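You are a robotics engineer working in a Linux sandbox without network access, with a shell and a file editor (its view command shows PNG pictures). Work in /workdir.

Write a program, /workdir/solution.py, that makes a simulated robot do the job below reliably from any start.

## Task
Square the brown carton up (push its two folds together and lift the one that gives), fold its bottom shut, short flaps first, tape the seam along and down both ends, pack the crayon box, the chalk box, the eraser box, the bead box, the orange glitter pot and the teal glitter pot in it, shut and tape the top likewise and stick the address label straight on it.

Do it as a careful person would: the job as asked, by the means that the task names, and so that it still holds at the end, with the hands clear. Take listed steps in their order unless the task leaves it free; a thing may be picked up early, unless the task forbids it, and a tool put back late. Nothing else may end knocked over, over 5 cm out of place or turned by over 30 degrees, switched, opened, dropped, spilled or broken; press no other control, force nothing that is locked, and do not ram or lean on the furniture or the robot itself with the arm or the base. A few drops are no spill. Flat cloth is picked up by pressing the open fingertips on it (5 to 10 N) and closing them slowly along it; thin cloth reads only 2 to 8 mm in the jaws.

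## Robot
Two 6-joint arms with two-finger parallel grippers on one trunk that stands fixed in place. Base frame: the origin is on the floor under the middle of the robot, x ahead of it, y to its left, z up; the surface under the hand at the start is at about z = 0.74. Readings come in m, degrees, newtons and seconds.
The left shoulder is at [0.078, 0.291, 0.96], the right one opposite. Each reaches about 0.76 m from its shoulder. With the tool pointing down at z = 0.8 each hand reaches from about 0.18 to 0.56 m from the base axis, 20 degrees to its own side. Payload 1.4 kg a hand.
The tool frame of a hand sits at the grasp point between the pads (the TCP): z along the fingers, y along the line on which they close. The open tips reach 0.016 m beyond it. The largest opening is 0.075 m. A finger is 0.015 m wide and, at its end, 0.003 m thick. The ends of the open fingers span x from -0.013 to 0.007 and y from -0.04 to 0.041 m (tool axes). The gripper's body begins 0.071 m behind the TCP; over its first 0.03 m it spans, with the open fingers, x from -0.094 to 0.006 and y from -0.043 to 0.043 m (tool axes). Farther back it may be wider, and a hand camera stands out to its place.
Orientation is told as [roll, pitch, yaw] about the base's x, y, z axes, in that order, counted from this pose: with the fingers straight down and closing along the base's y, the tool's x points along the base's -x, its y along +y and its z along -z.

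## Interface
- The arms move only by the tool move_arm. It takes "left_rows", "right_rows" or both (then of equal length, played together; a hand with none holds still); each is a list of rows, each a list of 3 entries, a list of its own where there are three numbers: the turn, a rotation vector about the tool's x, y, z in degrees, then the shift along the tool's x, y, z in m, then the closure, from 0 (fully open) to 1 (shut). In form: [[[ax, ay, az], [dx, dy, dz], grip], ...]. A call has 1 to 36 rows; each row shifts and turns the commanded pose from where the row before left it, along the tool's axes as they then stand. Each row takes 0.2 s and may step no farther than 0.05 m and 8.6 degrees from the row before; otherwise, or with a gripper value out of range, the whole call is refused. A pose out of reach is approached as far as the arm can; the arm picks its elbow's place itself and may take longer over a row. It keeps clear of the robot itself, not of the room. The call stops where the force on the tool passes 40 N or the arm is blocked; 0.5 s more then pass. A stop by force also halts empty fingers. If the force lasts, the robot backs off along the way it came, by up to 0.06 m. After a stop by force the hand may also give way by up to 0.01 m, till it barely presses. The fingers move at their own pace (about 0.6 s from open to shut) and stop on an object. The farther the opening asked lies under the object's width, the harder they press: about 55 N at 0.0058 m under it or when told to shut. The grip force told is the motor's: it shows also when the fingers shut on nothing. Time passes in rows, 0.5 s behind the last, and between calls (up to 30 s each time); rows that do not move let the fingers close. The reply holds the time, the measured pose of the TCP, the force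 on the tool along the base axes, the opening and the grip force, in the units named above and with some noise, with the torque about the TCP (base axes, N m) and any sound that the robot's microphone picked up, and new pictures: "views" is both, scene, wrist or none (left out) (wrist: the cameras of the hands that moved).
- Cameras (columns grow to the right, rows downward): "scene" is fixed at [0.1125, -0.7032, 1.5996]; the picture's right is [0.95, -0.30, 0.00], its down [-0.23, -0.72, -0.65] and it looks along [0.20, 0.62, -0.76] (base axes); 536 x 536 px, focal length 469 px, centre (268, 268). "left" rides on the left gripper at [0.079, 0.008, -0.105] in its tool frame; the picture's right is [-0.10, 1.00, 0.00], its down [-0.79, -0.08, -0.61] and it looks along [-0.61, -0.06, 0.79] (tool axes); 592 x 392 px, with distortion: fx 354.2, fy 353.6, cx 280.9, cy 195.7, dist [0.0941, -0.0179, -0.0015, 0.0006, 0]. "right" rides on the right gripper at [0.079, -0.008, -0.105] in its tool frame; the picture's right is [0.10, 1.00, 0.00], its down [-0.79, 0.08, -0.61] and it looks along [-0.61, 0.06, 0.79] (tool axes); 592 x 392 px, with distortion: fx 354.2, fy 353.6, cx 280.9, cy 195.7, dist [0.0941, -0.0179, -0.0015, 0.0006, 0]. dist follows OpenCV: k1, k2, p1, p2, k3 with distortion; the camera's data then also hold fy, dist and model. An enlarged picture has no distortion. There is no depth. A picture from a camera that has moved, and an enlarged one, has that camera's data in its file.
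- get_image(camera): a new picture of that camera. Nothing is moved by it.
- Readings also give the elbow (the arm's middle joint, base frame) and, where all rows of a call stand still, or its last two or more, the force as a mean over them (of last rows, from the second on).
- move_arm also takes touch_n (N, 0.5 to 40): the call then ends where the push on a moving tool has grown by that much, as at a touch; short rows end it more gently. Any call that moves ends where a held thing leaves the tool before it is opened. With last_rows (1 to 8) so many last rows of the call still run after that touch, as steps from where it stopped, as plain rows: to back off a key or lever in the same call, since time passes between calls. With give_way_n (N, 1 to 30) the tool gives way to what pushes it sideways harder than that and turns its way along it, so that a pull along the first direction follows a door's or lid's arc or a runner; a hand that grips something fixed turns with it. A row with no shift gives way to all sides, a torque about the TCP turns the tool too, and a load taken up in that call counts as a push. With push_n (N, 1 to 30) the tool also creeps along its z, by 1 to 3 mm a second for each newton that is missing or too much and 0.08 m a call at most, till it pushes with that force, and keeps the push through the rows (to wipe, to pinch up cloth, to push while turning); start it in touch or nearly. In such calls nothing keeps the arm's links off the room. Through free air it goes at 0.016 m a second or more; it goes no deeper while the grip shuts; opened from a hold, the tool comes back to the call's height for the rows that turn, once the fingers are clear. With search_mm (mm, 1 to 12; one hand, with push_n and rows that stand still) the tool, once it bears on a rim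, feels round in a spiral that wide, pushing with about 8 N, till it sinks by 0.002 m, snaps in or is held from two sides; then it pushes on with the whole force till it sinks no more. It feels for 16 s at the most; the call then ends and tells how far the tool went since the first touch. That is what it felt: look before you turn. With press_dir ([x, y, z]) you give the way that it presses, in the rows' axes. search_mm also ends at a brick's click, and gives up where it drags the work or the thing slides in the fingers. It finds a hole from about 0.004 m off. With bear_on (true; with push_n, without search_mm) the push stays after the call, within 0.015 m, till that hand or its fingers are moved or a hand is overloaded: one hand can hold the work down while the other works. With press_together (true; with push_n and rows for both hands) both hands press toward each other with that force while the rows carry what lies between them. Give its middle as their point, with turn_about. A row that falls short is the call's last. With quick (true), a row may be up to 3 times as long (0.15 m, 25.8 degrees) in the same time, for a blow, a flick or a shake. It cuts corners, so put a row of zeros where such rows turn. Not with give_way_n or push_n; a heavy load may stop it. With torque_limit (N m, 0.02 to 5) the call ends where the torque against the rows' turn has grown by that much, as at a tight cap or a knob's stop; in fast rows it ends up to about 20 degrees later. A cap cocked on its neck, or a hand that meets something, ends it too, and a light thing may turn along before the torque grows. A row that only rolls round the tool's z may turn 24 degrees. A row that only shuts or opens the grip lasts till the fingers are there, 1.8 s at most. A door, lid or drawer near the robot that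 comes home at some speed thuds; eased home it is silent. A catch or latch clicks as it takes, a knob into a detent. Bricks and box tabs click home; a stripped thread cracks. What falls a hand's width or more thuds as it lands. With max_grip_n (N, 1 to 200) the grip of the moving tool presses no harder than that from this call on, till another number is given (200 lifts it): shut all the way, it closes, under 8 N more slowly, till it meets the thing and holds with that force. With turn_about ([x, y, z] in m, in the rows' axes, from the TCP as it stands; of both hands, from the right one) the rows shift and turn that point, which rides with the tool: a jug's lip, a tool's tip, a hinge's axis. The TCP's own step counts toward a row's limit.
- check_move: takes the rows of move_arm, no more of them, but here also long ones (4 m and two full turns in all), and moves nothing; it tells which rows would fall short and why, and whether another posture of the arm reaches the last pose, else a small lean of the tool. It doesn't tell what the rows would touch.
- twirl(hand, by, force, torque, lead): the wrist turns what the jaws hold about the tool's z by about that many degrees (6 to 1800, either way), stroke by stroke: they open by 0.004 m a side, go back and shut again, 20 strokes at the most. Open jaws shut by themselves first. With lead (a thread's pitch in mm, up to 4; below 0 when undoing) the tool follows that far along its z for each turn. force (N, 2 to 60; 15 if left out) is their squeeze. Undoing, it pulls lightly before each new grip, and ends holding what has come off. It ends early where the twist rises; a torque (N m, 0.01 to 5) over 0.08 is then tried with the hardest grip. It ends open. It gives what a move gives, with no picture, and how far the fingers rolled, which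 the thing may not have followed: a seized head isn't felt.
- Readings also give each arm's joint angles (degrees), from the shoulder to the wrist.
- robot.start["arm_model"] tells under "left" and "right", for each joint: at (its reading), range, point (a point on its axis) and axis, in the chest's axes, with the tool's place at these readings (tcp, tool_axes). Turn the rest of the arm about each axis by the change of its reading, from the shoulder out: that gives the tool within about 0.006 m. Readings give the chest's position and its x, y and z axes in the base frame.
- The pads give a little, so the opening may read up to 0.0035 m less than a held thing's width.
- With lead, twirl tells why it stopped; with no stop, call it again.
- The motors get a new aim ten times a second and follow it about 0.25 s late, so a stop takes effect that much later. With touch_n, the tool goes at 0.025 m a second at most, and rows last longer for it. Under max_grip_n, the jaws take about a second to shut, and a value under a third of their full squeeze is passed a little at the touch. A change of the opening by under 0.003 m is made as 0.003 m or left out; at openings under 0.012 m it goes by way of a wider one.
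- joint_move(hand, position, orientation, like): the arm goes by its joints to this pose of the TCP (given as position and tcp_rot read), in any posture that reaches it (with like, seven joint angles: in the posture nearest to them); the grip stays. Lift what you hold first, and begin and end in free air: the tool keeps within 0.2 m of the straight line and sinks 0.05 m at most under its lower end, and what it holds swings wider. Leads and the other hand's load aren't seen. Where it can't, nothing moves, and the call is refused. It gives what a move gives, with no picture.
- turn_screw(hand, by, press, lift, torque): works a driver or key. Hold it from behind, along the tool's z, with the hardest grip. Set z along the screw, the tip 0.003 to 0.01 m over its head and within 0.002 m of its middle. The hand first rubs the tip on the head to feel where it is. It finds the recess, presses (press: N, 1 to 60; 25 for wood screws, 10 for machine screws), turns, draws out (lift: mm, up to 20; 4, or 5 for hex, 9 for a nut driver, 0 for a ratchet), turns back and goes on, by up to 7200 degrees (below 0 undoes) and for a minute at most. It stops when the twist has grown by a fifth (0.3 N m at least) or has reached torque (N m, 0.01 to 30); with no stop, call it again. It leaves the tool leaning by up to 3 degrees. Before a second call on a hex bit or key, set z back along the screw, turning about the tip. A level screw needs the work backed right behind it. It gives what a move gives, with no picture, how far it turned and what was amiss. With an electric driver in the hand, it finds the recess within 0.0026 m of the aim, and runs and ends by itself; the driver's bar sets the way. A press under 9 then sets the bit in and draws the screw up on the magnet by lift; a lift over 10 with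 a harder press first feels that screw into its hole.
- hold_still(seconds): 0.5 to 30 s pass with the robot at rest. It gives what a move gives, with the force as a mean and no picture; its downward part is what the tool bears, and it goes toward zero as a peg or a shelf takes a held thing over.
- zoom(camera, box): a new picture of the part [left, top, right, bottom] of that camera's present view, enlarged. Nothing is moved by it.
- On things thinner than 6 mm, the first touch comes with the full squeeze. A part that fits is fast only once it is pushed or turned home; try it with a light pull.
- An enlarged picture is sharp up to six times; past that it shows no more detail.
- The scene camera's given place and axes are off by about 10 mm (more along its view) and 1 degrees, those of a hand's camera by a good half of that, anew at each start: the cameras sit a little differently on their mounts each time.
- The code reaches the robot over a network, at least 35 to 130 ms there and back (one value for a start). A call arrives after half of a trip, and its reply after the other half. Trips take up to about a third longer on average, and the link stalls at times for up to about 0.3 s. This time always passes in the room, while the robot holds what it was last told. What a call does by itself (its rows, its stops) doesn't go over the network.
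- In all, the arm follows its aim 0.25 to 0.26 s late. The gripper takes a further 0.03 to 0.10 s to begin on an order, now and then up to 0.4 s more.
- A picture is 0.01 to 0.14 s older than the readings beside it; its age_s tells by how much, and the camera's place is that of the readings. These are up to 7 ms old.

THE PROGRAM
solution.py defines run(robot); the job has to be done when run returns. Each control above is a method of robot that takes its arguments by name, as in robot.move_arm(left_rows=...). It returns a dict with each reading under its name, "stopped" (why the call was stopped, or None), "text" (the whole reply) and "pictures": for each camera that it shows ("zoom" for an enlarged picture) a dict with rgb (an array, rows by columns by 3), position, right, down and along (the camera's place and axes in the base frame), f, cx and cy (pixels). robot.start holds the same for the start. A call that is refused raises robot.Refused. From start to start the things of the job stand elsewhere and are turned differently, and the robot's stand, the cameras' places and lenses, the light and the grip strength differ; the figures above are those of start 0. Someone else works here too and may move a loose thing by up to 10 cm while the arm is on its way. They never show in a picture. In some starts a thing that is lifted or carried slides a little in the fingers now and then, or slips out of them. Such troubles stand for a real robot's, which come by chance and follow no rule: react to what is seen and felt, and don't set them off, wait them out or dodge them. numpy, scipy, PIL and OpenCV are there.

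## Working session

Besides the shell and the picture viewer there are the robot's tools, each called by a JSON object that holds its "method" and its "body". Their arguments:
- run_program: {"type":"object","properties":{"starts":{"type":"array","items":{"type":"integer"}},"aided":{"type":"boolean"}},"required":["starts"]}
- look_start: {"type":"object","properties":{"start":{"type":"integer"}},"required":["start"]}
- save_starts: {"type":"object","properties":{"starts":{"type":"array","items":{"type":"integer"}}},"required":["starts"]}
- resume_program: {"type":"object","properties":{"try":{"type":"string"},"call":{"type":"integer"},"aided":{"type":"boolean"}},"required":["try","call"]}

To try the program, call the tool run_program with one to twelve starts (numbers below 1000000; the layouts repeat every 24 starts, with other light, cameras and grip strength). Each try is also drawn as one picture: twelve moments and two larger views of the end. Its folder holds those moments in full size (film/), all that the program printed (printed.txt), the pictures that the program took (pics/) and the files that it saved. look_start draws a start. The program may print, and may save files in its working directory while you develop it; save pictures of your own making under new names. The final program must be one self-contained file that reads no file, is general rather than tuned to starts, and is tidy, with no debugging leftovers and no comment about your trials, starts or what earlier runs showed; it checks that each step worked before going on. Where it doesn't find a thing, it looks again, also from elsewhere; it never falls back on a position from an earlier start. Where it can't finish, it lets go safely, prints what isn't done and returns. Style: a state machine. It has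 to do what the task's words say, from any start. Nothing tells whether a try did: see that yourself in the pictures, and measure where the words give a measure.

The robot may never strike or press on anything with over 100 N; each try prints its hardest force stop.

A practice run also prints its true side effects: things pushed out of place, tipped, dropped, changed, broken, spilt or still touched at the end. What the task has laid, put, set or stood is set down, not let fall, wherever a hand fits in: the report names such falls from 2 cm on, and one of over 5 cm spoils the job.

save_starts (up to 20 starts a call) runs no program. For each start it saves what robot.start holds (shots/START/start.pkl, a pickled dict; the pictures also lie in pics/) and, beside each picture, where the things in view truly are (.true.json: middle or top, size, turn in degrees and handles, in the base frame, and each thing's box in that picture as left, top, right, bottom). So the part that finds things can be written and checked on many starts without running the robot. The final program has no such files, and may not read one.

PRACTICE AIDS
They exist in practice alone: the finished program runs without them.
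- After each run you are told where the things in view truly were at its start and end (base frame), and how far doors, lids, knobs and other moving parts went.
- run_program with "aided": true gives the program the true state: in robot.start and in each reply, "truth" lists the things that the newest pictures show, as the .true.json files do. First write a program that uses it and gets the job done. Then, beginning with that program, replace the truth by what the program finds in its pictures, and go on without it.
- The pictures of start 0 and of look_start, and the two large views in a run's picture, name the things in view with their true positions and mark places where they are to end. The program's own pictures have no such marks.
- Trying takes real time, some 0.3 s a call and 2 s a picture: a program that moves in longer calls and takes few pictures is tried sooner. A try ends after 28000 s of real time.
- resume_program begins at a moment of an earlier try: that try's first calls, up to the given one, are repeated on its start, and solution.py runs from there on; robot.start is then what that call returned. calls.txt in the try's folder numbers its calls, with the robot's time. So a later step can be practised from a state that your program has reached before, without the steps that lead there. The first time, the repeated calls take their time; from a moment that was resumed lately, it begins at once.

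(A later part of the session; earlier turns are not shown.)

```bash
cd /workdir; cat src/d_body.py
```

```text
# ---------------------------------------------------------------- moving and looking

STAND = block(BASE, (-.16, -.44, .5), (.16, .44, .935))
MAST = block(BASE, (-.16, -.05, .8), (-.03, .05, 1.7))
CLUTTER = block(BASE, (.15, -1, .5), (1.2, 1, .80))
PARK = {"left": Pose(vec(.24, .56, .95), rot(Z, 40) @ DOWN), "right": Pose(vec(.13, -.6, .95), rot(Z, -62) @ DOWN)}
TABLE_TOP = block(BASE, (.15, -1, .5), (1.2, 1, TABLE))
HAND_ROOM, ELBOW_ROOM, FREE_AIR = .025, .018, .022
FREE = np.zeros(3)
SIGHT = unit(vec(0, -.15, 1))
ATTITUDES = np.array([pointing(toward, tilt, roll) for toward in range(-120, 121, 20) for tilt in (12, 24, 36, 48, 60, 72)
                      for roll in range(-180, 180, 30)])


def crowding(rooms, enough=18):
    """The cost of the poses on a way (last axis) that have less than enough room."""
    return (np.maximum(enough - rooms, 0) ** 2).sum(-1)


def smoothest(rooms, costs=0.0):
    """One attitude for each row of rooms, with room in each and little turning between them."""
    turns = np.degrees(np.arccos(np.clip((np.einsum("aij,bij->ab", ATTITUDES, ATTITUDES) - 1) / 2, -1, 1)))
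    total, choices = 30 * ATTITUDES[:, 2, 2], []
    for cost in crowding(rooms[:, :, None]) + costs:
        steps = total + .04 * turns ** 2
        choices.append(steps.argmin(1))
        total = steps.min(1) + cost
    chosen = [total.argmin()]
    for choice in choices[:0:-1]:
        chosen.insert(0, choice[chosen[0]])
    log("  attitudes", ints([r[c] for r, c in zip(rooms, chosen)]), ints(100 * ATTITUDES[chosen[0], :, 2]), ints(100 * ATTITUDES[chosen[-1], :, 2]))
    return ATTITUDES[chosen]


class Body:
    """Both arms and the cameras, worked in true coordinates."""

    def __init__(self, robot):
        self.robot = robot
        self.arms = {hand: Arm(hand, robot.start) for hand in HANDS}
        self.left, self.right = self.arms["left"], self.arms["right"]
        self.scene = Camera(robot.start["pictures"]["scene"])
        self.scene_error = BASE
        self.gains = {name: np.ones(3) for name in HANDS + ("scene",)}
        self.things = {}
        self.random = np.random.default_rng(1)

    def read(self, reply):
        for arm in self.arms.values():
            arm.read(reply)
        return reply

    def other(self, hand):
        return self.right if hand == "left" else self.left

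    def play(self, paths, **options):
        """Run rows of (motor angles, grip, force) for one or both hands.

        Each joint is told a little more than wanted, to make up for its friction."""
        count = max(len(path) for path in paths.values())
        commands = {hand: [] for hand in paths}
        for hand, path in paths.items():
            arm = self.arms[hand]
            aim, lead = arm.aim, arm.lead
            for q, grip, force in list(path) + [path[-1]] * (count - len(path)):
                pushed = np.clip(lead + 4 * (q - aim), np.minimum(lead, -FRICTION), np.maximum(lead, FRICTION))
                aim, lead, bias = q, pushed, arm.bias_for(q, force)
                p, R, _, _ = chain(hand, np.clip(aim + lead + bias, LIMITS[:, 0] + .5, LIMITS[:, 1] - .5))
                commands[hand].append((Pose(p[0], R[0]), grip, aim, lead, bias, force))
        steps, origins = {hand: [] for hand in paths}, []
        for k in range(count):
            spans = {hand: (commands[hand][k - 1][0] if k else self.arms[hand].sent, commands[hand][k][0])
                     for hand in paths}
            parts = int(max(max(norm(b.p - a.p) / .0495, norm(rotvec(a.R.T @ b.R)) / 8.5)
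                            for a, b in spans.values())) + 1
            origins += [k] * parts
            for hand, (a, b) in spans.items():
                steps[hand] += [(a.toward(b, (n + 1) / parts),) + commands[hand][k][1:] for n in range(parts)]
        for first in range(0, len(origins), 36):
            stopped = self.send({hand: rows[first:first + 36] for hand, rows in steps.items()}, options)
            if stopped:
                emptied = re.search(r"row (\d+).*the held thing left", stopped)
                if not emptied or any(self.arms[hand].held and self.arms[hand].width < .01 for hand in paths):
                    raise Trouble(stopped[:100])
                done = origins[min(first + int(emptied.group(1)), len(origins)) - 1]
                return self.play({hand: path[min(done, len(path) - 1):] for hand, path in paths.items()}, **options)

    def send(self, steps, options):
        """One call of the robot; gives the reason if it ended early."""
        arguments = dict(options)
        for hand, rows in steps.items():
            arm = self.arms[hand]
            arguments[hand + "_rows"] = []
            for pose, arm.grip, arm.aim, arm.lead, arm.bias, arm.force in rows:
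                step = arm.sent.inverse() @ pose
                arguments[hand + "_rows"].append([rotvec(step.R).tolist(), step.p.tolist(), float(arm.grip)])
                arm.sent = pose
        reply = self.read(self.robot.move_arm(**arguments))
        stopped = reply["stopped"] or ("out of reach" if "out of reach" in reply["text"] else None)
        if stopped:
            for hand in steps:
                arm = self.arms[hand]
                arm.sent, arm.aim, arm.force = read_pose(reply, hand), arm.q, np.zeros(3)
                arm.lead = arm.bias = np.zeros(6)
        return stopped

    def move(self, left=None, right=None, speed=.15, spin=35, **options):
        """Take the hands through poses in straight lines, in step with each other.

        An entry is a pose, a grip, a force to press with, or a tuple of these."""
        ways = {hand: way if isinstance(way, list) else [way]
                for hand, way in (("left", left), ("right", right)) if way is not None}
        paths = {hand: [] for hand in ways}
        now = {hand: [self.arms[hand].aimed, self.arms[hand].grip, self.arms[hand].force] for hand in ways}
        for k in range(max(len(way) for way in ways.values())):
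            goals = {hand: list(now[hand]) for hand in ways}
            for hand, way in ways.items():
                entry = way[min(k, len(way) - 1)]
                for part in entry if type(entry) is tuple else [entry]:
                    goals[hand][0 if isinstance(part, Pose) else 1 + np.ndim(part)] = part
            rows = int(max(max(norm(goals[hand][0].p - now[hand][0].p) / speed,
                               norm(rotvec(now[hand][0].R.T @ goals[hand][0].R)) / spin,
                               norm(goals[hand][2] - now[hand][2]) / 12)
                           for hand in ways) * 5 - 1e-3) + 1
            for hand, (goal, grip, force) in goals.items():
                start, _, before = now[hand]
                paths[hand] += [(self.arms[hand].angles(start.toward(goal, part)), grip,
                                 before + part * (force - before)) for part in np.arange(1, rows + 1) / rows]
            now = goals
        for hand, path in paths.items():
            if room_in_joints([row[0] for row in path]).min() < min(-3, room_in_joints(self.arms[hand].aim) - 1):
                raise Trouble(f"the {hand} arm cannot reach")
        self.play(paths, **options)

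    def settle(self, *hands, within=.0015, tries=3):
        """In free air, work off what friction and load have left of the way."""
        for _ in range(tries):
            paths = {}
            for arm in (self.arms[hand] for hand in hands):
                pose, aimed = arm.pose, arm.aimed
                if norm(pose.p - aimed.p) + .002 * norm(rotvec(pose.R.T @ aimed.R)) > within + .001:
                    short = arm.aim - arm.q + WIND_UP * arm.strain
                    way = np.sign(short)
                    enough = np.maximum(way * arm.lead + np.abs(short), np.minimum(
                        .85 * FRICTION, way * arm.strain + 1.7 * FRICTION))
                    arm.lead = np.where(np.abs(short) > .12, way * np.minimum(enough, 4 + arm.weight), arm.lead)
                    paths[arm.hand] = [(arm.aim, arm.grip, arm.force)] * 2
            if not paths:
                return
            self.play(paths)

    def bear(self, hand, way, most=5.0, speed=.06):
        """Go through (pose, force) steps against something that yields, pressing harder where the hand lags."""
        more = np.zeros(3)
        for pose, force in way:
            self.move(**{hand: (pose, force + more)}, speed=speed)
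            more = more + .7 * self.arms[hand].wanting
            more *= min(1, most / (norm(more) + 1e-9))

    def shut(self, hand, force=200):
        """Close the jaws with at most this force, and wait until they are at rest."""
        for _ in range(4):
            before = self.arms[hand].width
            self.move(**{hand: [1] * 3}, max_grip_n=force)
            if before - self.arms[hand].width < .001:
                return

    def wait(self, seconds):
        self.read(self.robot.hold_still(seconds=seconds))

    def clearance(self, hand, q, obstacles, partner=None, width=None, touched=()):
        """For each row of motor angles, the least distance of the arm and its load from things.

        Only the fingertips may meet what is `touched`; `partner` is the other arm's motor angles."""
        middles, radii = self.arms[hand].balls(q, width)
        gaps = [(distance_to(box, middles) - radii).min(1) for box in obstacles]
        gaps += [np.delete(distance_to(box, middles) - radii, TIP_BALLS, 1).min(1) + .004 for box in touched]
        slim = np.minimum(radii[4:], .022)
        gaps += [(distance_to(box, middles[:, 4:]) - slim).min(1) for box in (STAND, MAST)]
        own = np.linalg.norm(middles[:, 9:, None] - middles[:, None, :3], axis=-1)
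        gaps.append((own - radii[9:, None] - radii[:3]).min((1, 2)) - .04)
        if partner is not None:
            theirs, their_radii = self.other(hand).balls(partner)
            apart = np.linalg.norm(middles[:, :, None] - theirs[0], axis=-1)
            mine, other = (size + ELBOW_ROOM * (np.arange(len(size)) < 6) for size in (radii, their_radii))
            gaps.append((apart - mine[:, None] - other).min((1, 2)) - HAND_ROOM)
        return np.min(gaps, 0)

    def ease(self, hand, poses, obstacles=(), **more):
        """For a stack of poses: the room at each, in degrees or millimetres, whichever is less."""
        q = self.arms[hand].angles(poses)
        room = room_in_joints(q)
        hopeful = room > -5
        if hopeful.any():
            room[hopeful] = np.minimum(room[hopeful], 1000 * self.clearance(hand, q[hopeful], obstacles, **more) + 5)
        return room

    def easiest(self, hand, ways, obstacles=(), **more):
        """For ways of equally many poses: the least room on each."""
        poses = stack([pose for way in ways for pose in way])
        return self.ease(hand, poses, obstacles, **more).reshape(len(ways), -1).min(1)

    def rooms(self, hand, points, obstacles, touched):
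        """The room for shut fingertips at each point (rows) in each attitude; `touched` has a list for each point."""
        return np.array([self.ease(hand, tip_at(point, ATTITUDES), obstacles, width=0, touched=there)
                         for point, there in zip(points, touched)])

    def attitude(self, hand, points, obstacles, touched, partners, enough=18):
        """The tool axes with the most room for shut fingertips at these points, wherever the other arm is."""
        rooms = self.rooms(hand, points, obstacles, touched)
        chosen = np.argsort(-np.min(rooms, 0))[:250]
        rooms = [room[chosen] for room in rooms] + [
            self.ease(hand, tip_at(point, ATTITUDES[chosen]), width=0, partner=q) for q in partners for point in points[1:]]
        best = np.argmin(crowding(np.transpose(rooms), enough) + 30 * ATTITUDES[chosen, 2, 2])
        log("  attitude", hand, ints(np.array(rooms)[:, best]), ints(100 * ATTITUDES[chosen[best], :, 2]))
        return ATTITUDES[chosen[best]]

    @property
    def outlines(self):
        """What a hand in free air keeps away from."""
        return [CLUTTER, *(getattr(thing, "hull", thing) for thing in self.things.values())]

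    @property
    def surroundings(self):
        """All things but the carton."""
        return [thing for name, thing in self.things.items() if name != "carton"]

    @property
    def solids(self):
        """The same in detail, for a hand that is in among it."""
        return [TABLE_TOP, *(part for thing in self.things.values() for part in getattr(thing, "panels", [thing]))]

    def way_out(self, hand, q, width=None):
        """Motor angles of a short straight way from these angles into free air."""
        arm, more = self.arms[hand], dict(partner=self.other(hand).q, width=width)
        if self.clearance(hand, q[None], self.outlines, **more)[0] > FREE_AIR:
            return q[None]
        pose, count = arm.pose_at(q), 1500
        mix, scatter, length = self.random.uniform((0, 0, .015), (1, 1, .2), (count, 3)).T[:, :, None]
        shift = length * unit(mix * Z - (1 - mix) * pose.R[:, 2] + .5 * scatter * self.random.normal(size=(count, 3)))
        turn = 2.5 * length * scatter * self.random.normal(size=(count, 3))

        def angles(chosen, parts):
            R = Rotation.from_rotvec((turn[chosen, None] * parts[:, None] ** 2).reshape(-1, 3)).as_matrix()
            tips = pose @ TIP + (shift[chosen, None] * parts[:, None]).reshape(-1, 3)
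            return arm.angles(tip_at(tips, R @ pose.R))

        least_room = min(3.0, room_in_joints(q))
        ends = angles(np.arange(count), np.ones(1))
        lack = np.maximum(FREE_AIR - self.clearance(hand, ends, self.outlines, **more),
                          .01 * (least_room - room_in_joints(ends))).clip(0)
        cost = length[:, 0] + .1 * np.linalg.norm(turn, axis=1) + 20 * lack
        chosen, parts = np.argsort(cost)[:160], np.linspace(0, 1, 11)
        ways = angles(chosen, parts)
        gaps = self.clearance(hand, ways, self.solids, **more).reshape(len(chosen), -1)
        wanted = np.minimum(.015, gaps[:, :1] + .25 * length[chosen] * parts)
        lack = np.maximum(wanted - gaps, .01 * (least_room - room_in_joints(ways).reshape(gaps.shape))).max(1)
        best = np.argmin(cost[chosen] + 20 * lack)
        if lack[best] > .004 or cost[chosen[best]] > .25: log("way_out", hand, "lack %.3f cost %.2f start %.3f" % (lack[best], cost[chosen[best]], gaps[0, 0]))
        return ways.reshape(len(chosen), -1, 6)[best]

    def route(self, hand, start, goal, width=None):
        """Motor angles of a way through free air: straight, or by one or two stops."""
        more = dict(obstacles=self.outlines, partner=self.other(hand).q, width=width)
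        ends = np.array([start, goal])
        at_ends = self.clearance(hand, ends, **more) - .003
        room = min(3.0, *room_in_joints(ends))

        def shortfall(stops):
            q = np.vstack([np.linspace(a, b, int(np.abs(b - a).max() / 2.5) + 2) for a, b in zip(stops, stops[1:])])
            wanted = np.minimum(.03, (at_ends + .0007 * np.abs(q[:, None] - ends).max(-1)).min(1))
            return max((wanted - self.clearance(hand, q, **more)).max(), .01 * (room - room_in_joints(q).min()))

        ways = [[start, goal]]
        for k in range(400):
            spread = vec(20, 22, 22, 25, 18, 10) * (.2 + k / 200)
            parts = [self.random.uniform(.15, .85)] if k % 2 else [.15, .85]
            lifted = spread * (self.random.normal(size=6) - vec(0, .7, .2, .3, 0, 0))
            ways.append([start] + [start + part * (goal - start) + lifted
                                   + .4 * spread * self.random.normal(size=6) for part in parts] + [goal])
        ways.sort(key=lambda stops: sum(norm((b - a) * vec(2, 2, 2, 1, 1, .5)) for a, b in zip(stops, stops[1:])))
        best, least = None, np.inf
        for k in range(1200):
            stops = ways[k] if k < len(ways) else [start, *(
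                stop + 5 * self.random.normal(size=6) for stop in (best if len(best) > 2 else ways[1])[1:-1]), goal]
            lack = shortfall(stops)
            if lack < least:
                best, least = stops, lack
            if least <= .00001 * k:
                return best
        raise Trouble(f"no free way for the {hand} arm")

    def leave(self, hand):
        """Draw the hand out from among things."""
        self.follow(hand, [(self.way_out(hand, self.arms[hand].aim), .45, self.arms[hand].grip)])

    def travel(self, hand, pose, grip=None, pace=1.0):
        """Go to a pose through free air, round whatever is in the way."""
        arm = self.arms[hand]
        goal = arm.angles(pose)
        if room_in_joints(goal) < -3:
            raise Trouble(f"the {hand} arm cannot reach")
        width = None if grip is None else WIDEST * (1 - grip)
        out, into = self.way_out(hand, arm.aim), self.way_out(hand, goal, width)[::-1]
        across = self.route(hand, out[-1], into[0], None if grip is None else max(width, arm.width))
        grip = arm.grip if grip is None else grip
        self.follow(hand, [(out, .45, arm.grip), (np.array(across), pace, grip), (into, .45, grip)])

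    def follow(self, hand, legs):
        """Run legs of (stops, pace, grip), straight in the motors' angles from stop to stop."""
        path = []
        for stops, pace, grip in legs:
            if len(stops) < 2:
                continue
            q = np.vstack([np.linspace(a, b, 12, endpoint=False) for a, b in zip(stops, stops[1:])] + [stops[-1]])
            p, R, _, _ = chain(hand, q)
            turns = Rotation.from_matrix(R[:-1].transpose(0, 2, 1) @ R[1:]).magnitude()
            rows = np.max([np.linalg.norm(np.diff(p, axis=0), axis=1) / .042, np.degrees(turns) / 7.5,
                           np.abs(np.diff(q, axis=0)).max(1) / 11], 0) / pace
            rows = np.r_[0, np.cumsum(rows)]
            times = np.r_[np.linspace(0, rows[-1], int(rows[-1]) + 2)[1:], rows[-1]]
            path += [(vec(*(np.interp(t, rows, joint) for joint in q.T)), grip, FREE) for t in times]
        if path:
            self.play({hand: path})

    def approach(self, hand, pose, grip=None, back=.05):
        """Travel to where a straight run along the fingers leads to the pose."""
        self.travel(hand, drawn_back(pose, back), grip)
        self.settle(hand)

    def park(self, *hands):
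        for hand in hands:
            if norm(self.arms[hand].aimed.p - PARK[hand].p) > .03:
                self.travel(hand, PARK[hand])

    def eye(self, hand):
        """The true pose of a hand's camera in the tool's axes."""
        arm = self.arms[hand]
        return Pose(arm.mount.p + arm.errors[16:19], from_rotvec(arm.errors[19:22]) @ arm.mount.R)

    def picture(self, name, box=None):
        """A picture, or an enlarged part of one, in the table's usual colours and with the camera's true pose."""
        if box is None:
            camera = Camera(self.robot.get_image(camera=name)["pictures"][name])
        else:
            camera = Camera(self.robot.zoom(camera=name, box=[int(side) for side in box])["pictures"]["zoom"])
        gains = colour_gains(camera.rgb)
        if gains is not None:
            self.gains[name] = gains
        camera.rgb = camera.rgb * self.gains[name].astype(np.float32)
        camera.pose = self.scene_error @ camera.pose if name == "scene" else self.arms[name].pose @ self.eye(name)
        for arm in self.arms.values():
            middles, radii = arm.balls(arm.q[None])
            camera.hide(middles[0], radii)
        return camera

    def look(self, around, size=.25):
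        """The scene camera's picture, enlarged round a point."""
        seen = self.scene.placed(self.scene_error @ self.scene.pose)
        rows, columns = seen.clear.shape
        half = min(seen.f[0] * size / norm(around - seen.pose.p), rows / 2 - 1)
        u, v = np.clip(seen.project(around), half, vec(columns, rows) - half - 1)
        return self.picture("scene", (u - half, v - half, u + half, v + half))

    def overview(self):
        """The scene camera's whole picture at twice its size, pieced together from four."""
        v, u = (side // 2 for side in self.scene.clear.shape)
        pieces = [[self.picture("scene", (left, top, left + u, top + v)) for left in (0, u)] for top in (0, v)]
        camera = pieces[0][0]
        camera.rgb, camera.clear = (np.vstack([np.hstack([getattr(piece, part) for piece in row]) for row in pieces])
                                    for part in ("rgb", "clear"))
        return camera

    def viewpoint(self, hand, target, distance, R):
        """The tool pose with these axes whose camera has the target over the fingertips."""
        return Pose(target - R @ (self.eye(hand) @ (distance * SIGHT)), R)

    def lookout(self, hand, target, distance, side=Z):
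        """The tool pose from which a hand's camera sees a target, from as near to one side as the arm easily gets."""
        arm, poses = self.arms[hand], self.viewpoint(hand, target, distance, ATTITUDES)
        rooms = self.ease(hand, poses, self.outlines, partner=self.other(hand).q)
        best = np.argmin(crowding(rooms[:, None], 28) + 300 * ATTITUDES @ self.eye(hand).R @ SIGHT @ unit(side)
                         + .15 * np.abs(arm.angles(poses) - arm.aim).sum(1))
        return Pose(poses.p[best], poses.R[best])

    def view(self, hand, target, distance=.28, side=Z):
        self.travel(hand, self.lookout(hand, target, distance, side))
        self.wait(.5)
        return self.picture(hand)

    @property
    def idle(self):
        """The hands that neither hold nor press anything."""
        return [hand for hand, arm in self.arms.items() if arm.held is None and not arm.pinching and not arm.force.any()]

    def unblock(self, points):
        """Park the idle hands that hide some of these points from the scene camera."""
        eye = self.scene.pose.p
        for hand in self.idle:
            middles, radii = self.arms[hand].balls(self.arms[hand].q[None])
            if (np.linalg.norm(np.cross(unit(points - eye)[:, None], middles[0] - eye), axis=-1) < radii).any(1).mean() > .08:
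                self.park(hand)
```

```bash
cd /workdir; cat src/h_job.py; cat src/f_carton.py
```

```text
# ---------------------------------------------------------------- laying out the work

def work_spot(card, on_table):
    """The carton as it is to stand: in easy reach, well on the table and clear of the card."""
    def cost(carton):
        return abs(carton.pose.p[0] - .47) + 10 * (max(.13 - on_table(carton.pose.p), 0) + max(.04 - gap(carton.hull, [card]), 0))

    return min((standing(x, -.05 - .5 * max(x - .47, 0), -38) for x in np.arange(.43, .531, .005)), key=cost)


def work_zones(carton, beside=.14):
    """What must be free round the carton, for the hands and for the gun."""
    ground = level(*carton.pose.p[:2], TABLE, carton.pose.yaw)
    return [block(ground, (-.2, -.14, 0), (.15, beside, .06)), block(ground, (-.2, -.04, 0), (.22, .04, .06))]


def squaring_room(body, flat, work):
    squaring = Squaring(body, flat)
    return min(squaring.room, StandingUp(body, squaring.lying(65), work._replace(corner=65)).room)


def squaring_spot(body, flat, work):
    """The place nearest to the flat carton where it can be squared and stood up."""
    places = [level(x, y, TABLE, yaw) for x in (.43, .45, .47, .49) for y in (0, .04, .08, .12) for yaw in (-100, -90, -80)]
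    places = [place for place in places if gap(moved(FLAT, place), [body.things["card"]]) > .015]
    places.sort(key=lambda place: norm(place.p - flat.p) + .002 * abs(wrap(place.yaw - flat.yaw)))
    rooms = []
    for place in [flat] + places:
        rooms.append(squaring_room(body, place, work))
        if rooms[-1] > (8 if place is flat else 11):
            break
    log("  squaring rooms", ints(rooms))
    return ([flat] + places)[int(np.argmax(rooms))]


# ---------------------------------------------------------------- the job

ANY_CARD = block(BASE, (.6, -.45, .7), (1.2, .4, 1.04))
SQUARE, LABEL_ON, GUN_BACK = "square the carton up", "stick the label on", "put the tape gun back"
SHUT_END = {end: f"fold the {end} shut and tape it" for end in ("bottom", "top")}
PACK = {name: f"pack the {name}" for name in GOODS}


class Job:
    """The state machine. Each state does one step, checks it and names the next state.

    After trouble the hands let go and draw back, and the state begins again with a new look."""

    TRIES = {"make_room": 16, "place_flat": 14, "square": 8, "pack": 24, "true_up": 8, "centre": 40, "lean": 8, "fold": 8, "tape": 6, "review": 10}
    AFTER_TROUBLE = {"fold": "review", "tape": "review", "lean": "review"}

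    def __init__(self, robot):
        self.body = Body(robot)
        self.eyes = Eyes(self.body)
        self.state, self.visits = "find_carton", Counter()
        self.todo = [SQUARE, SHUT_END["bottom"], *PACK.values(), SHUT_END["top"], LABEL_ON]
        self.flat = self.flat_goal = self.carton = self.work = None
        self.gun_home = self.gun_rest = self.gun_grip = self.in_hand = None

    def step(self):
        self.visits[self.state] += 1
        if self.visits[self.state] > self.TRIES.get(self.state, 4):
            raise Trouble(f"no progress in state {self.state}")
        try:
            self.state = getattr(self, self.state)()
        except (Trouble, self.body.robot.Refused) as trouble:
            print(f"{self.state}: {trouble}"); log("TROUBLE", self.state, trouble)
            self.let_go()
            self.state = self.AFTER_TROUBLE.get(self.state, self.state)

    def let_go(self):
        """Put down what is held, stop pressing, and draw the hands back."""
        body = self.body
        if "gun" not in body.things and self.gun_rest is not None and holds_gun(body):
            self.lay_gun(self.gun_rest)
        if self.in_hand and body.left.width > .02:
            self.put_aside()
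        self.in_hand = None
        for hand, arm in body.arms.items():
            arm.carry()
            body.move(**{hand: [FREE] + [closure(arm.width + .02)] * 3 * arm.pinching}, max_grip_n=200)
        for hand in HANDS:
            body.leave(hand)
        body.park(*HANDS)

    def done(self, step):
        if step in self.todo:
            self.todo.remove(step)

    @property
    def end(self):
        """The end of the carton that is being shut."""
        return "bottom" if SHUT_END["bottom"] in self.todo else "top"

    def see_carton(self, **doubt):
        carton = self.eyes.carton(self.carton, **doubt) or self.eyes.carton(self.carton, **{**doubt, "spread": .05, "turn": 20})
        if carton is None:
            raise Trouble("the carton is not as expected")
        self.carton = carton
        return carton

    # -------------------------------------------------------------- getting ready

    def find_carton(self):
        body = self.body
        body.move(left=0.0, right=0.0)
        body.things["card"] = ANY_CARD
        self.flat = self.eyes.flat()
        self.eyes.seek("card")
        return "calibrate"

    def calibrate(self):
        body, sightings = self.body, {}
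        for hand, arm in body.arms.items():
            sightings[hand] = []
            for pose in calibration_poses(body, hand, self.flat, 11):
                body.travel(hand, pose)
                body.wait(.5)
                camera = body.picture(hand)
                edges = aligned_on_flat(camera, self.flat)
                if edges is not None:
                    sightings[hand].append(Sighting(arm.q - WIND_UP * arm.strain, camera, edges))
            body.park(hand)
        before, self.flat = self.flat, self.eyes.flat(self.flat)
        camera = body.look(self.flat.p, .28)
        edges = aligned_on_flat(camera, self.flat)
        if not near(before, self.flat, .005, 1.5) or edges is None or min(map(len, sightings.values())) < 6:
            return "calibrate"
        self.flat, misfits = calibrate(body, self.flat, sightings, [Sighting(None, camera, edges)]); log("calibrated", {h: len(s) for h, s in sightings.items()}, np.round(misfits, 1), self.flat.p, self.flat.yaw)
        return "survey"

    def survey(self):
        body, eyes = self.body, self.eyes
        eyes.table = None
        missing = eyes.seek("card", "gun", "feeder", *GOODS)
        if missing:
            raise Trouble("not to be seen: " + ", ".join(missing))
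        self.work = work_spot(body.things["card"], eyes.on_table)
        self.flat = eyes.flat(self.flat)
        self.flat_goal = squaring_spot(body, self.flat, self.work); log("  work", self.work.pose.p, "flat", self.flat.p, round(self.flat.yaw), "->", self.flat_goal.p, round(self.flat_goal.yaw))
        return "shift_gun"

    def zones(self, beside=.14):
        """What must be kept free for the steps to come."""
        zones = work_zones(self.work, beside)
        if SQUARE in self.todo:
            zones += [moved(FLAT, frame) for frame in sliding_way(self.flat, self.flat_goal, FLAT, self.body.things["card"])]
            zones.append(block(self.flat_goal, (-.225, -.09, 0), (.225, .09, .06)))
        return zones

    def fetch_gun(self, grip=None):
        """Take the gun up in this grip, or in the plain one that reaches it."""
        body, eyes = self.body, self.eyes
        for _ in range(4):
            gun = eyes.places["gun"] if "gun" in body.things else eyes.find("gun")
            chosen = grip or plain_grip(body, gun)
            over_gun(body, gun, chosen)
            if eyes.confirm("gun", "right") and take_gun(body, eyes.places["gun"], chosen):
                return chosen
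            body.right.carry()
        raise Trouble("the tape gun could not be taken")

    def lay_gun(self, place):
        lay_gun(self.body, place)
        self.eyes.note("gun", place)
        if not self.eyes.confirm("gun", "right"):
            raise Trouble("the tape gun does not lie where it was put")

    def shift_gun(self):
        """Lay the gun out of the way, and turned so that it can be taken for taping."""
        body, eyes = self.body, self.eyes
        self.gun_grip = self.fetch_gun()
        self.gun_rest = eyes.places["gun"]
        if self.gun_home is None:
            self.gun_home = eyes.places["gun"]
            self.todo.append(GUN_BACK)
        self.gun_rest = gun_rest(body, self.gun_grip, self.zones() + body.surroundings, eyes.on_table)
        self.lay_gun(self.gun_rest)
        body.park("right")
        return "make_room"

    def take(self, name, to_pack):
        """Take up one of the goods; tell whether the jaws hold it."""
        body, eyes = self.body, self.eyes
        grip, _ = best_grip(body, name, eyes.places[name], to_pack)
        over_good(body, name, eyes.places[name], grip)
        if not eyes.confirm(name, "left"):
            return False
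        self.in_hand = name
        if not pick(body, name, eyes.places[name], grip):
            raise Trouble(f"the {name} is not held")
        return True

    def put_aside(self):
        body, good = self.body, GOODS[self.in_hand]
        spots = grid((.27, .18), (.6, .56), .02, TABLE).reshape(-1, 3)
        gaps = np.min([distance_to(zone, spots) for zone in self.zones(.17)] + [self.eyes.on_table(spots)], 0)
        place = set_aside(body, self.in_hand, spots[gaps > good.size[0] / 2 + .025, :2])
        self.eyes.note(self.in_hand, place)
        self.in_hand = None

    def make_room(self):
        """Move the goods that lie in the way of the work."""
        for name in GOODS:
            if name not in self.body.things:
                self.eyes.find(name)
            if gap(self.body.things[name], self.zones(.17)) < .008:
                if self.take(name, False):
                    self.put_aside()
                return "make_room"
        self.body.park("left")
        return "place_flat"

    # -------------------------------------------------------------- opening the carton

    def place_flat(self):
        body = self.body
        self.flat = self.eyes.flat(self.flat)
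        if near(self.flat, self.flat_goal, .01, 4) or squaring_room(body, self.flat, self.work) > 8:
            return "square"
        way = sliding_way(self.flat, self.flat_goal, FLAT, body.things["card"])
        count = slide(body, way, FLAT, FLAT_CLAMPS, vec(5, 0, -2))
        if not count:
            raise Trouble("the flat carton cannot be slid into reach")
        self.flat = way[count - 1]
        body.things["carton"] = moved(FLAT, self.flat)
        body.park(*HANDS)
        return "place_flat"

    def square(self):
        body = self.body
        squaring = Squaring(body, self.flat)
        width, force = ((.012, 18), (.015, 21), (.009, 21))[(self.visits["square"] - 1) % 3]
        squaring.reach(width)
        if not near(self.eyes.flat(self.flat), self.flat, .006, 2) or not squaring.pop(force):
            return "place_flat"
        squaring.open(); dbg("opened")
        self.carton = squaring.lying(62)
        return "stand_up"

    def stand_up(self):
        body = self.body
        body.things["carton"] = self.carton
        body.park("right")
        lying = self.see_carton(spread=.02, shear=14)
        if lying.corner < 15:
            return "place_flat"
        upright = self.work._replace(corner=lying.corner)
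        standing_up = StandingUp(body, lying, upright); log("  stand", standing_up.option, round(standing_up.room))
        standing_up.reach()
        if not standing_up.pinch():
            raise Trouble("the flap is not between the jaws")
        standing_up.lift(); dbg("stood")
        self.carton = upright
        return "true_up"

    def true_up(self):
        """Bring the tube to its spot and square it, with the far flap leaned in as a brace."""
        carton = self.see_carton(spread=.02, turn=10, shear=12)
        lean_far_flap(self.body, carton, truing_shapes(carton, self.work)); dbg("trued")
        self.carton = self.work.folded([FAR], 25)
        return "crease"

    def crease(self):
        body, carton = self.body, self.see_carton(shear=10, bend=(6, 15, 6, 6))
        if carton.upper[FAR] < 10 or not near(carton.pose, self.work.pose, .025, 8):
            self.let_go()
            return "true_up"
        crease_far_flap(body, carton); dbg("creased")
        self.carton = body.things["carton"] = carton.folded([FAR], 60)._replace(corner=90.0)
        body.move(left=[closure(.045)] * 3 + [body.left.aimed.shifted(.045 * Z)], speed=.08)
        body.park(*HANDS)
        carton = self.see_carton(shear=6, bend=(6, 15, 6, 6))
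        if carton.upper[FAR] < 42 or abs(carton.corner - 90) > 9:
            return "crease"
        self.done(SQUARE)
        return "centre"

    # -------------------------------------------------------------- shutting and taping an end

    def fold(self):
        body, carton = self.body, self.carton
        folding = Folding(body, carton._replace(corner=90.0))
        if carton.upper[LEFT] < 30:
            folding.short_flaps(body)
        folding.left_flap(body)
        self.carton = folding.right_flap(body, self.eyes)
        return "tape"

    def review(self):
        """After trouble with the flaps, see from all sides how they stand."""
        self.carton = self.carton._replace(upper=(70.0, 70.0, 25.0, 45.0))
        carton = self.see_carton(views=3, spread=.025, turn=10, shear=4, bend=(25,) * 4)
        return "check_tape" if min(carton.upper[RIGHT:]) > 78 else "centre"

    def tape(self):
        body = self.body
        if not body.left.force.any():
            self.carton = hold_shut(body, self.eyes, self.carton)
        self.fetch_gun(REVERSED)
        carton = self.see_carton(spread=.008, turn=3, bend=(0, 0, 15, 15))
        if min(carton.upper) < 78:
            raise Trouble("the flaps are not shut")
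        carton = self.carton = carton._replace(upper=SHUT)
        taping = Taping(body, carton)
        taping.begin(); dbg("begun")
        taping.hold_down(carton); dbg("held")
        taping.finish(); dbg("cut")
        self.lay_gun(self.gun_rest)
        body.move(left=[FREE, body.left.aimed.shifted(.04 * Z)])
        body.park(*HANDS)
        return "check_tape"

    def check_tape(self):
        carton = self.see_carton(bend=(0, 0, 15, 15)); tape_views(self, carton)
        if min(carton.upper) < 78:
            raise Trouble("the tape does not hold the flaps")
        end = self.end
        self.carton = carton._replace(upper=SHUT)
        self.done(SHUT_END[end])
        return "turn" if end == "bottom" else "label"

    def turn(self):
        turn_over(self.body, self.carton)
        self.carton = standing(*self.carton.pose.p[:2], self.carton.pose.yaw, lower=SHUT)
        self.see_carton(spread=.02, turn=8)
        return "centre"

    def slide_carton(self, goal):
        body, carton = self.body, self.carton
        shape = moved(carton.hull, carton.pose.inverse())
        way = sliding_way(carton.pose, level(*goal.p[:2], carton.pose.p[2], goal.yaw), shape, body.things["card"])
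        count = slide(body, way, shape, CARTON_CLAMPS, 4 * X)
        if not count:
            raise Trouble("the carton cannot be slid")
        self.carton = body.things["carton"] = carton._replace(pose=way[count - 1])
        self.see_carton()

    def centre(self):
        if not near(self.carton.pose, self.work.pose, .018, 7):
            self.slide_carton(self.work.pose)
            return "centre"
        if self.end == "top" and set(PACK.values()) & set(self.todo):
            return "pack"
        return "lean" if self.carton.upper[FAR] < 10 else "fold"

    def pack(self):
        body = self.body
        name = next(name for name, step in PACK.items() if step in self.todo)
        place = self.eyes.places[name] if name in body.things else self.eyes.find(name)
        to_pack = best_grip(body, name, place, True)[1] > 6
        if not self.take(name, to_pack):
            return "pack"
        if not to_pack:
            self.put_aside()
            return "pack"
        put_in(body, self.carton, name)
        self.in_hand = None
        self.done(PACK[name])
        self.see_carton(spread=.006, turn=3); inside_view(self)
        return "centre"

    def lean(self):
        self.body.park("left")
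        lean_far_flap(self.body, self.carton)
        self.carton = self.carton.folded([FAR], 25)
        self.body.park("right")
        self.see_carton(bend=(6, 15, 6, 6))
        return "centre"

    # -------------------------------------------------------------- the label, and clearing up

    def label(self):
        body, eyes = self.body, self.eyes
        body.travel("right", body.lookout("right", eyes.places["feeder"].shifted(.075 * Z).p, .25))
        if not eyes.confirm("feeder", "right"):
            return "label"
        labelling = Labelling(body, eyes.places["feeder"].shifted(.075 * Z), self.carton)
        labelling.take(); label_view(self, labelling, "taken")
        labelling.bring(); label_view(self, labelling, "laid")
        labelling.stick(); label_view(self, labelling, "stuck")
        labelling.smooth()
        body.park(*HANDS); label_view(self, labelling, "smoothed")
        self.done(LABEL_ON)
        return "return_gun"

    def return_gun(self):
        body, carton = self.body, self.see_carton(bend=(0,) * 4)

        def in_the_way(shift):
            hull = Block(carton.hull.pose.shifted(shift), carton.hull.half)
            room = min(1000 * gun_room(self.gun_home, [hull]), grip_rooms(body, [self.gun_home], [self.gun_grip], [hull])[0] + 4)
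            return room < (22 if shift.any() else 10) - 15 * (grip_rooms(body, [self.gun_home], [self.gun_grip])[0] < 18)

        shift = next(y * Y for y in np.arange(0, .3, .01) if y > .28 or not in_the_way(y * Y))
        if shift.any():
            self.slide_carton(carton.pose.shifted(shift))
            return "return_gun"
        self.fetch_gun(self.gun_grip)
        self.lay_gun(self.gun_home)
        body.park(*HANDS)
        self.done(GUN_BACK)
        return None


# ---------------------------------------------------------------- the opened carton

LONG, SHORT, FLAP, SKIN = .2135, .1535, .075, .0018
NEAR, FAR, RIGHT, LEFT = range(4)
HINGE_HEIGHT = (.0425, .0425, .0465, .0465)
HALF_WIDTH = (SHORT / 2, SHORT / 2, LONG / 2, LONG / 2)
SLIT = .0035


class Carton(namedtuple("Carton", "pose corner upper lower")):
    """The carton about its middle: x along the long walls, z toward the flaps being worked on.

    `corner` is the angle between its walls. `upper` and `lower` hold the angles of the flaps at the
    two ends (0 open, 90 shut), named as they stand for taping: the short ones NEAR and FAR, then
    the long ones RIGHT and LEFT."""

    def hinge(self, side, end=1):
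        """A flap's hinge: x points into the carton, z along the open flap."""
        across = SHORT / 2 * vec(cos(self.corner), sin(self.corner), 0)
        place, yaw = [(-LONG / 2 * X, self.corner - 90), (LONG / 2 * X, self.corner + 90),
                      (-across, 90), (across, -90)][side]
        turn = rot(Z, yaw) if end > 0 else rot(Z, yaw) @ rot(X, 180)
        return self.pose @ Pose(place + end * HINGE_HEIGHT[side] * Z, turn)

    def flap_frame(self, side, end=1, angle=None):
        angle = (self.upper if end > 0 else self.lower)[side] if angle is None else angle
        return self.hinge(side, end) @ Pose(np.zeros(3), rot(Y, angle))

    def flap(self, side, end=1, angle=None):
        half = HALF_WIDTH[side] - SLIT
        return block(self.flap_frame(side, end, angle), (-SKIN, -half, 0), (SKIN, half, FLAP))

    def flaps_up(self, but):
        """The upper flaps that still stand, but for one."""
        return [self.flap(side) for side in range(4) if side != but and self.upper[side] < 80]

    def wall(self, side):
        half = HALF_WIDTH[side]
        return block(self.hinge(side), (-SKIN, -half, -2 * HINGE_HEIGHT[side]), (SKIN, half, 0))

    @property
    def walls(self):
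        return [self.wall(side) for side in range(4)]

    @property
    def panels(self):
        return self.walls + [self.flap(side, end) for end in (1, -1) for side in range(4)]

    @property
    def hull(self):
        """The smallest box along its own axes that holds it."""
        points = self.pose.local(np.vstack([corners_of(panel) for panel in self.panels]))
        return block(self.pose, points.min(0), points.max(0))

    def on_flap(self, side, angle, radius=.055, along=0.0):
        """Where a fingertip is when it bears on the outside of an upper flap."""
        return self.flap_frame(side, 1, angle) @ vec(-.004, along, radius)

    def folded(self, sides, angle):
        return self._replace(upper=tuple(angle if side in sides else was for side, was in enumerate(self.upper)))


OPEN, SHUT = (0.0,) * 4, (90.0,) * 4


def standing(x, y, yaw, corner=90.0, upper=OPEN, lower=OPEN):
    """The carton standing on its lower flaps, open or shut."""
    height = HINGE_HEIGHT[LEFT] + (FLAP if lower == OPEN else SKIN)
    return Carton(level(x, y, TABLE + height, yaw), corner, upper, lower)
```

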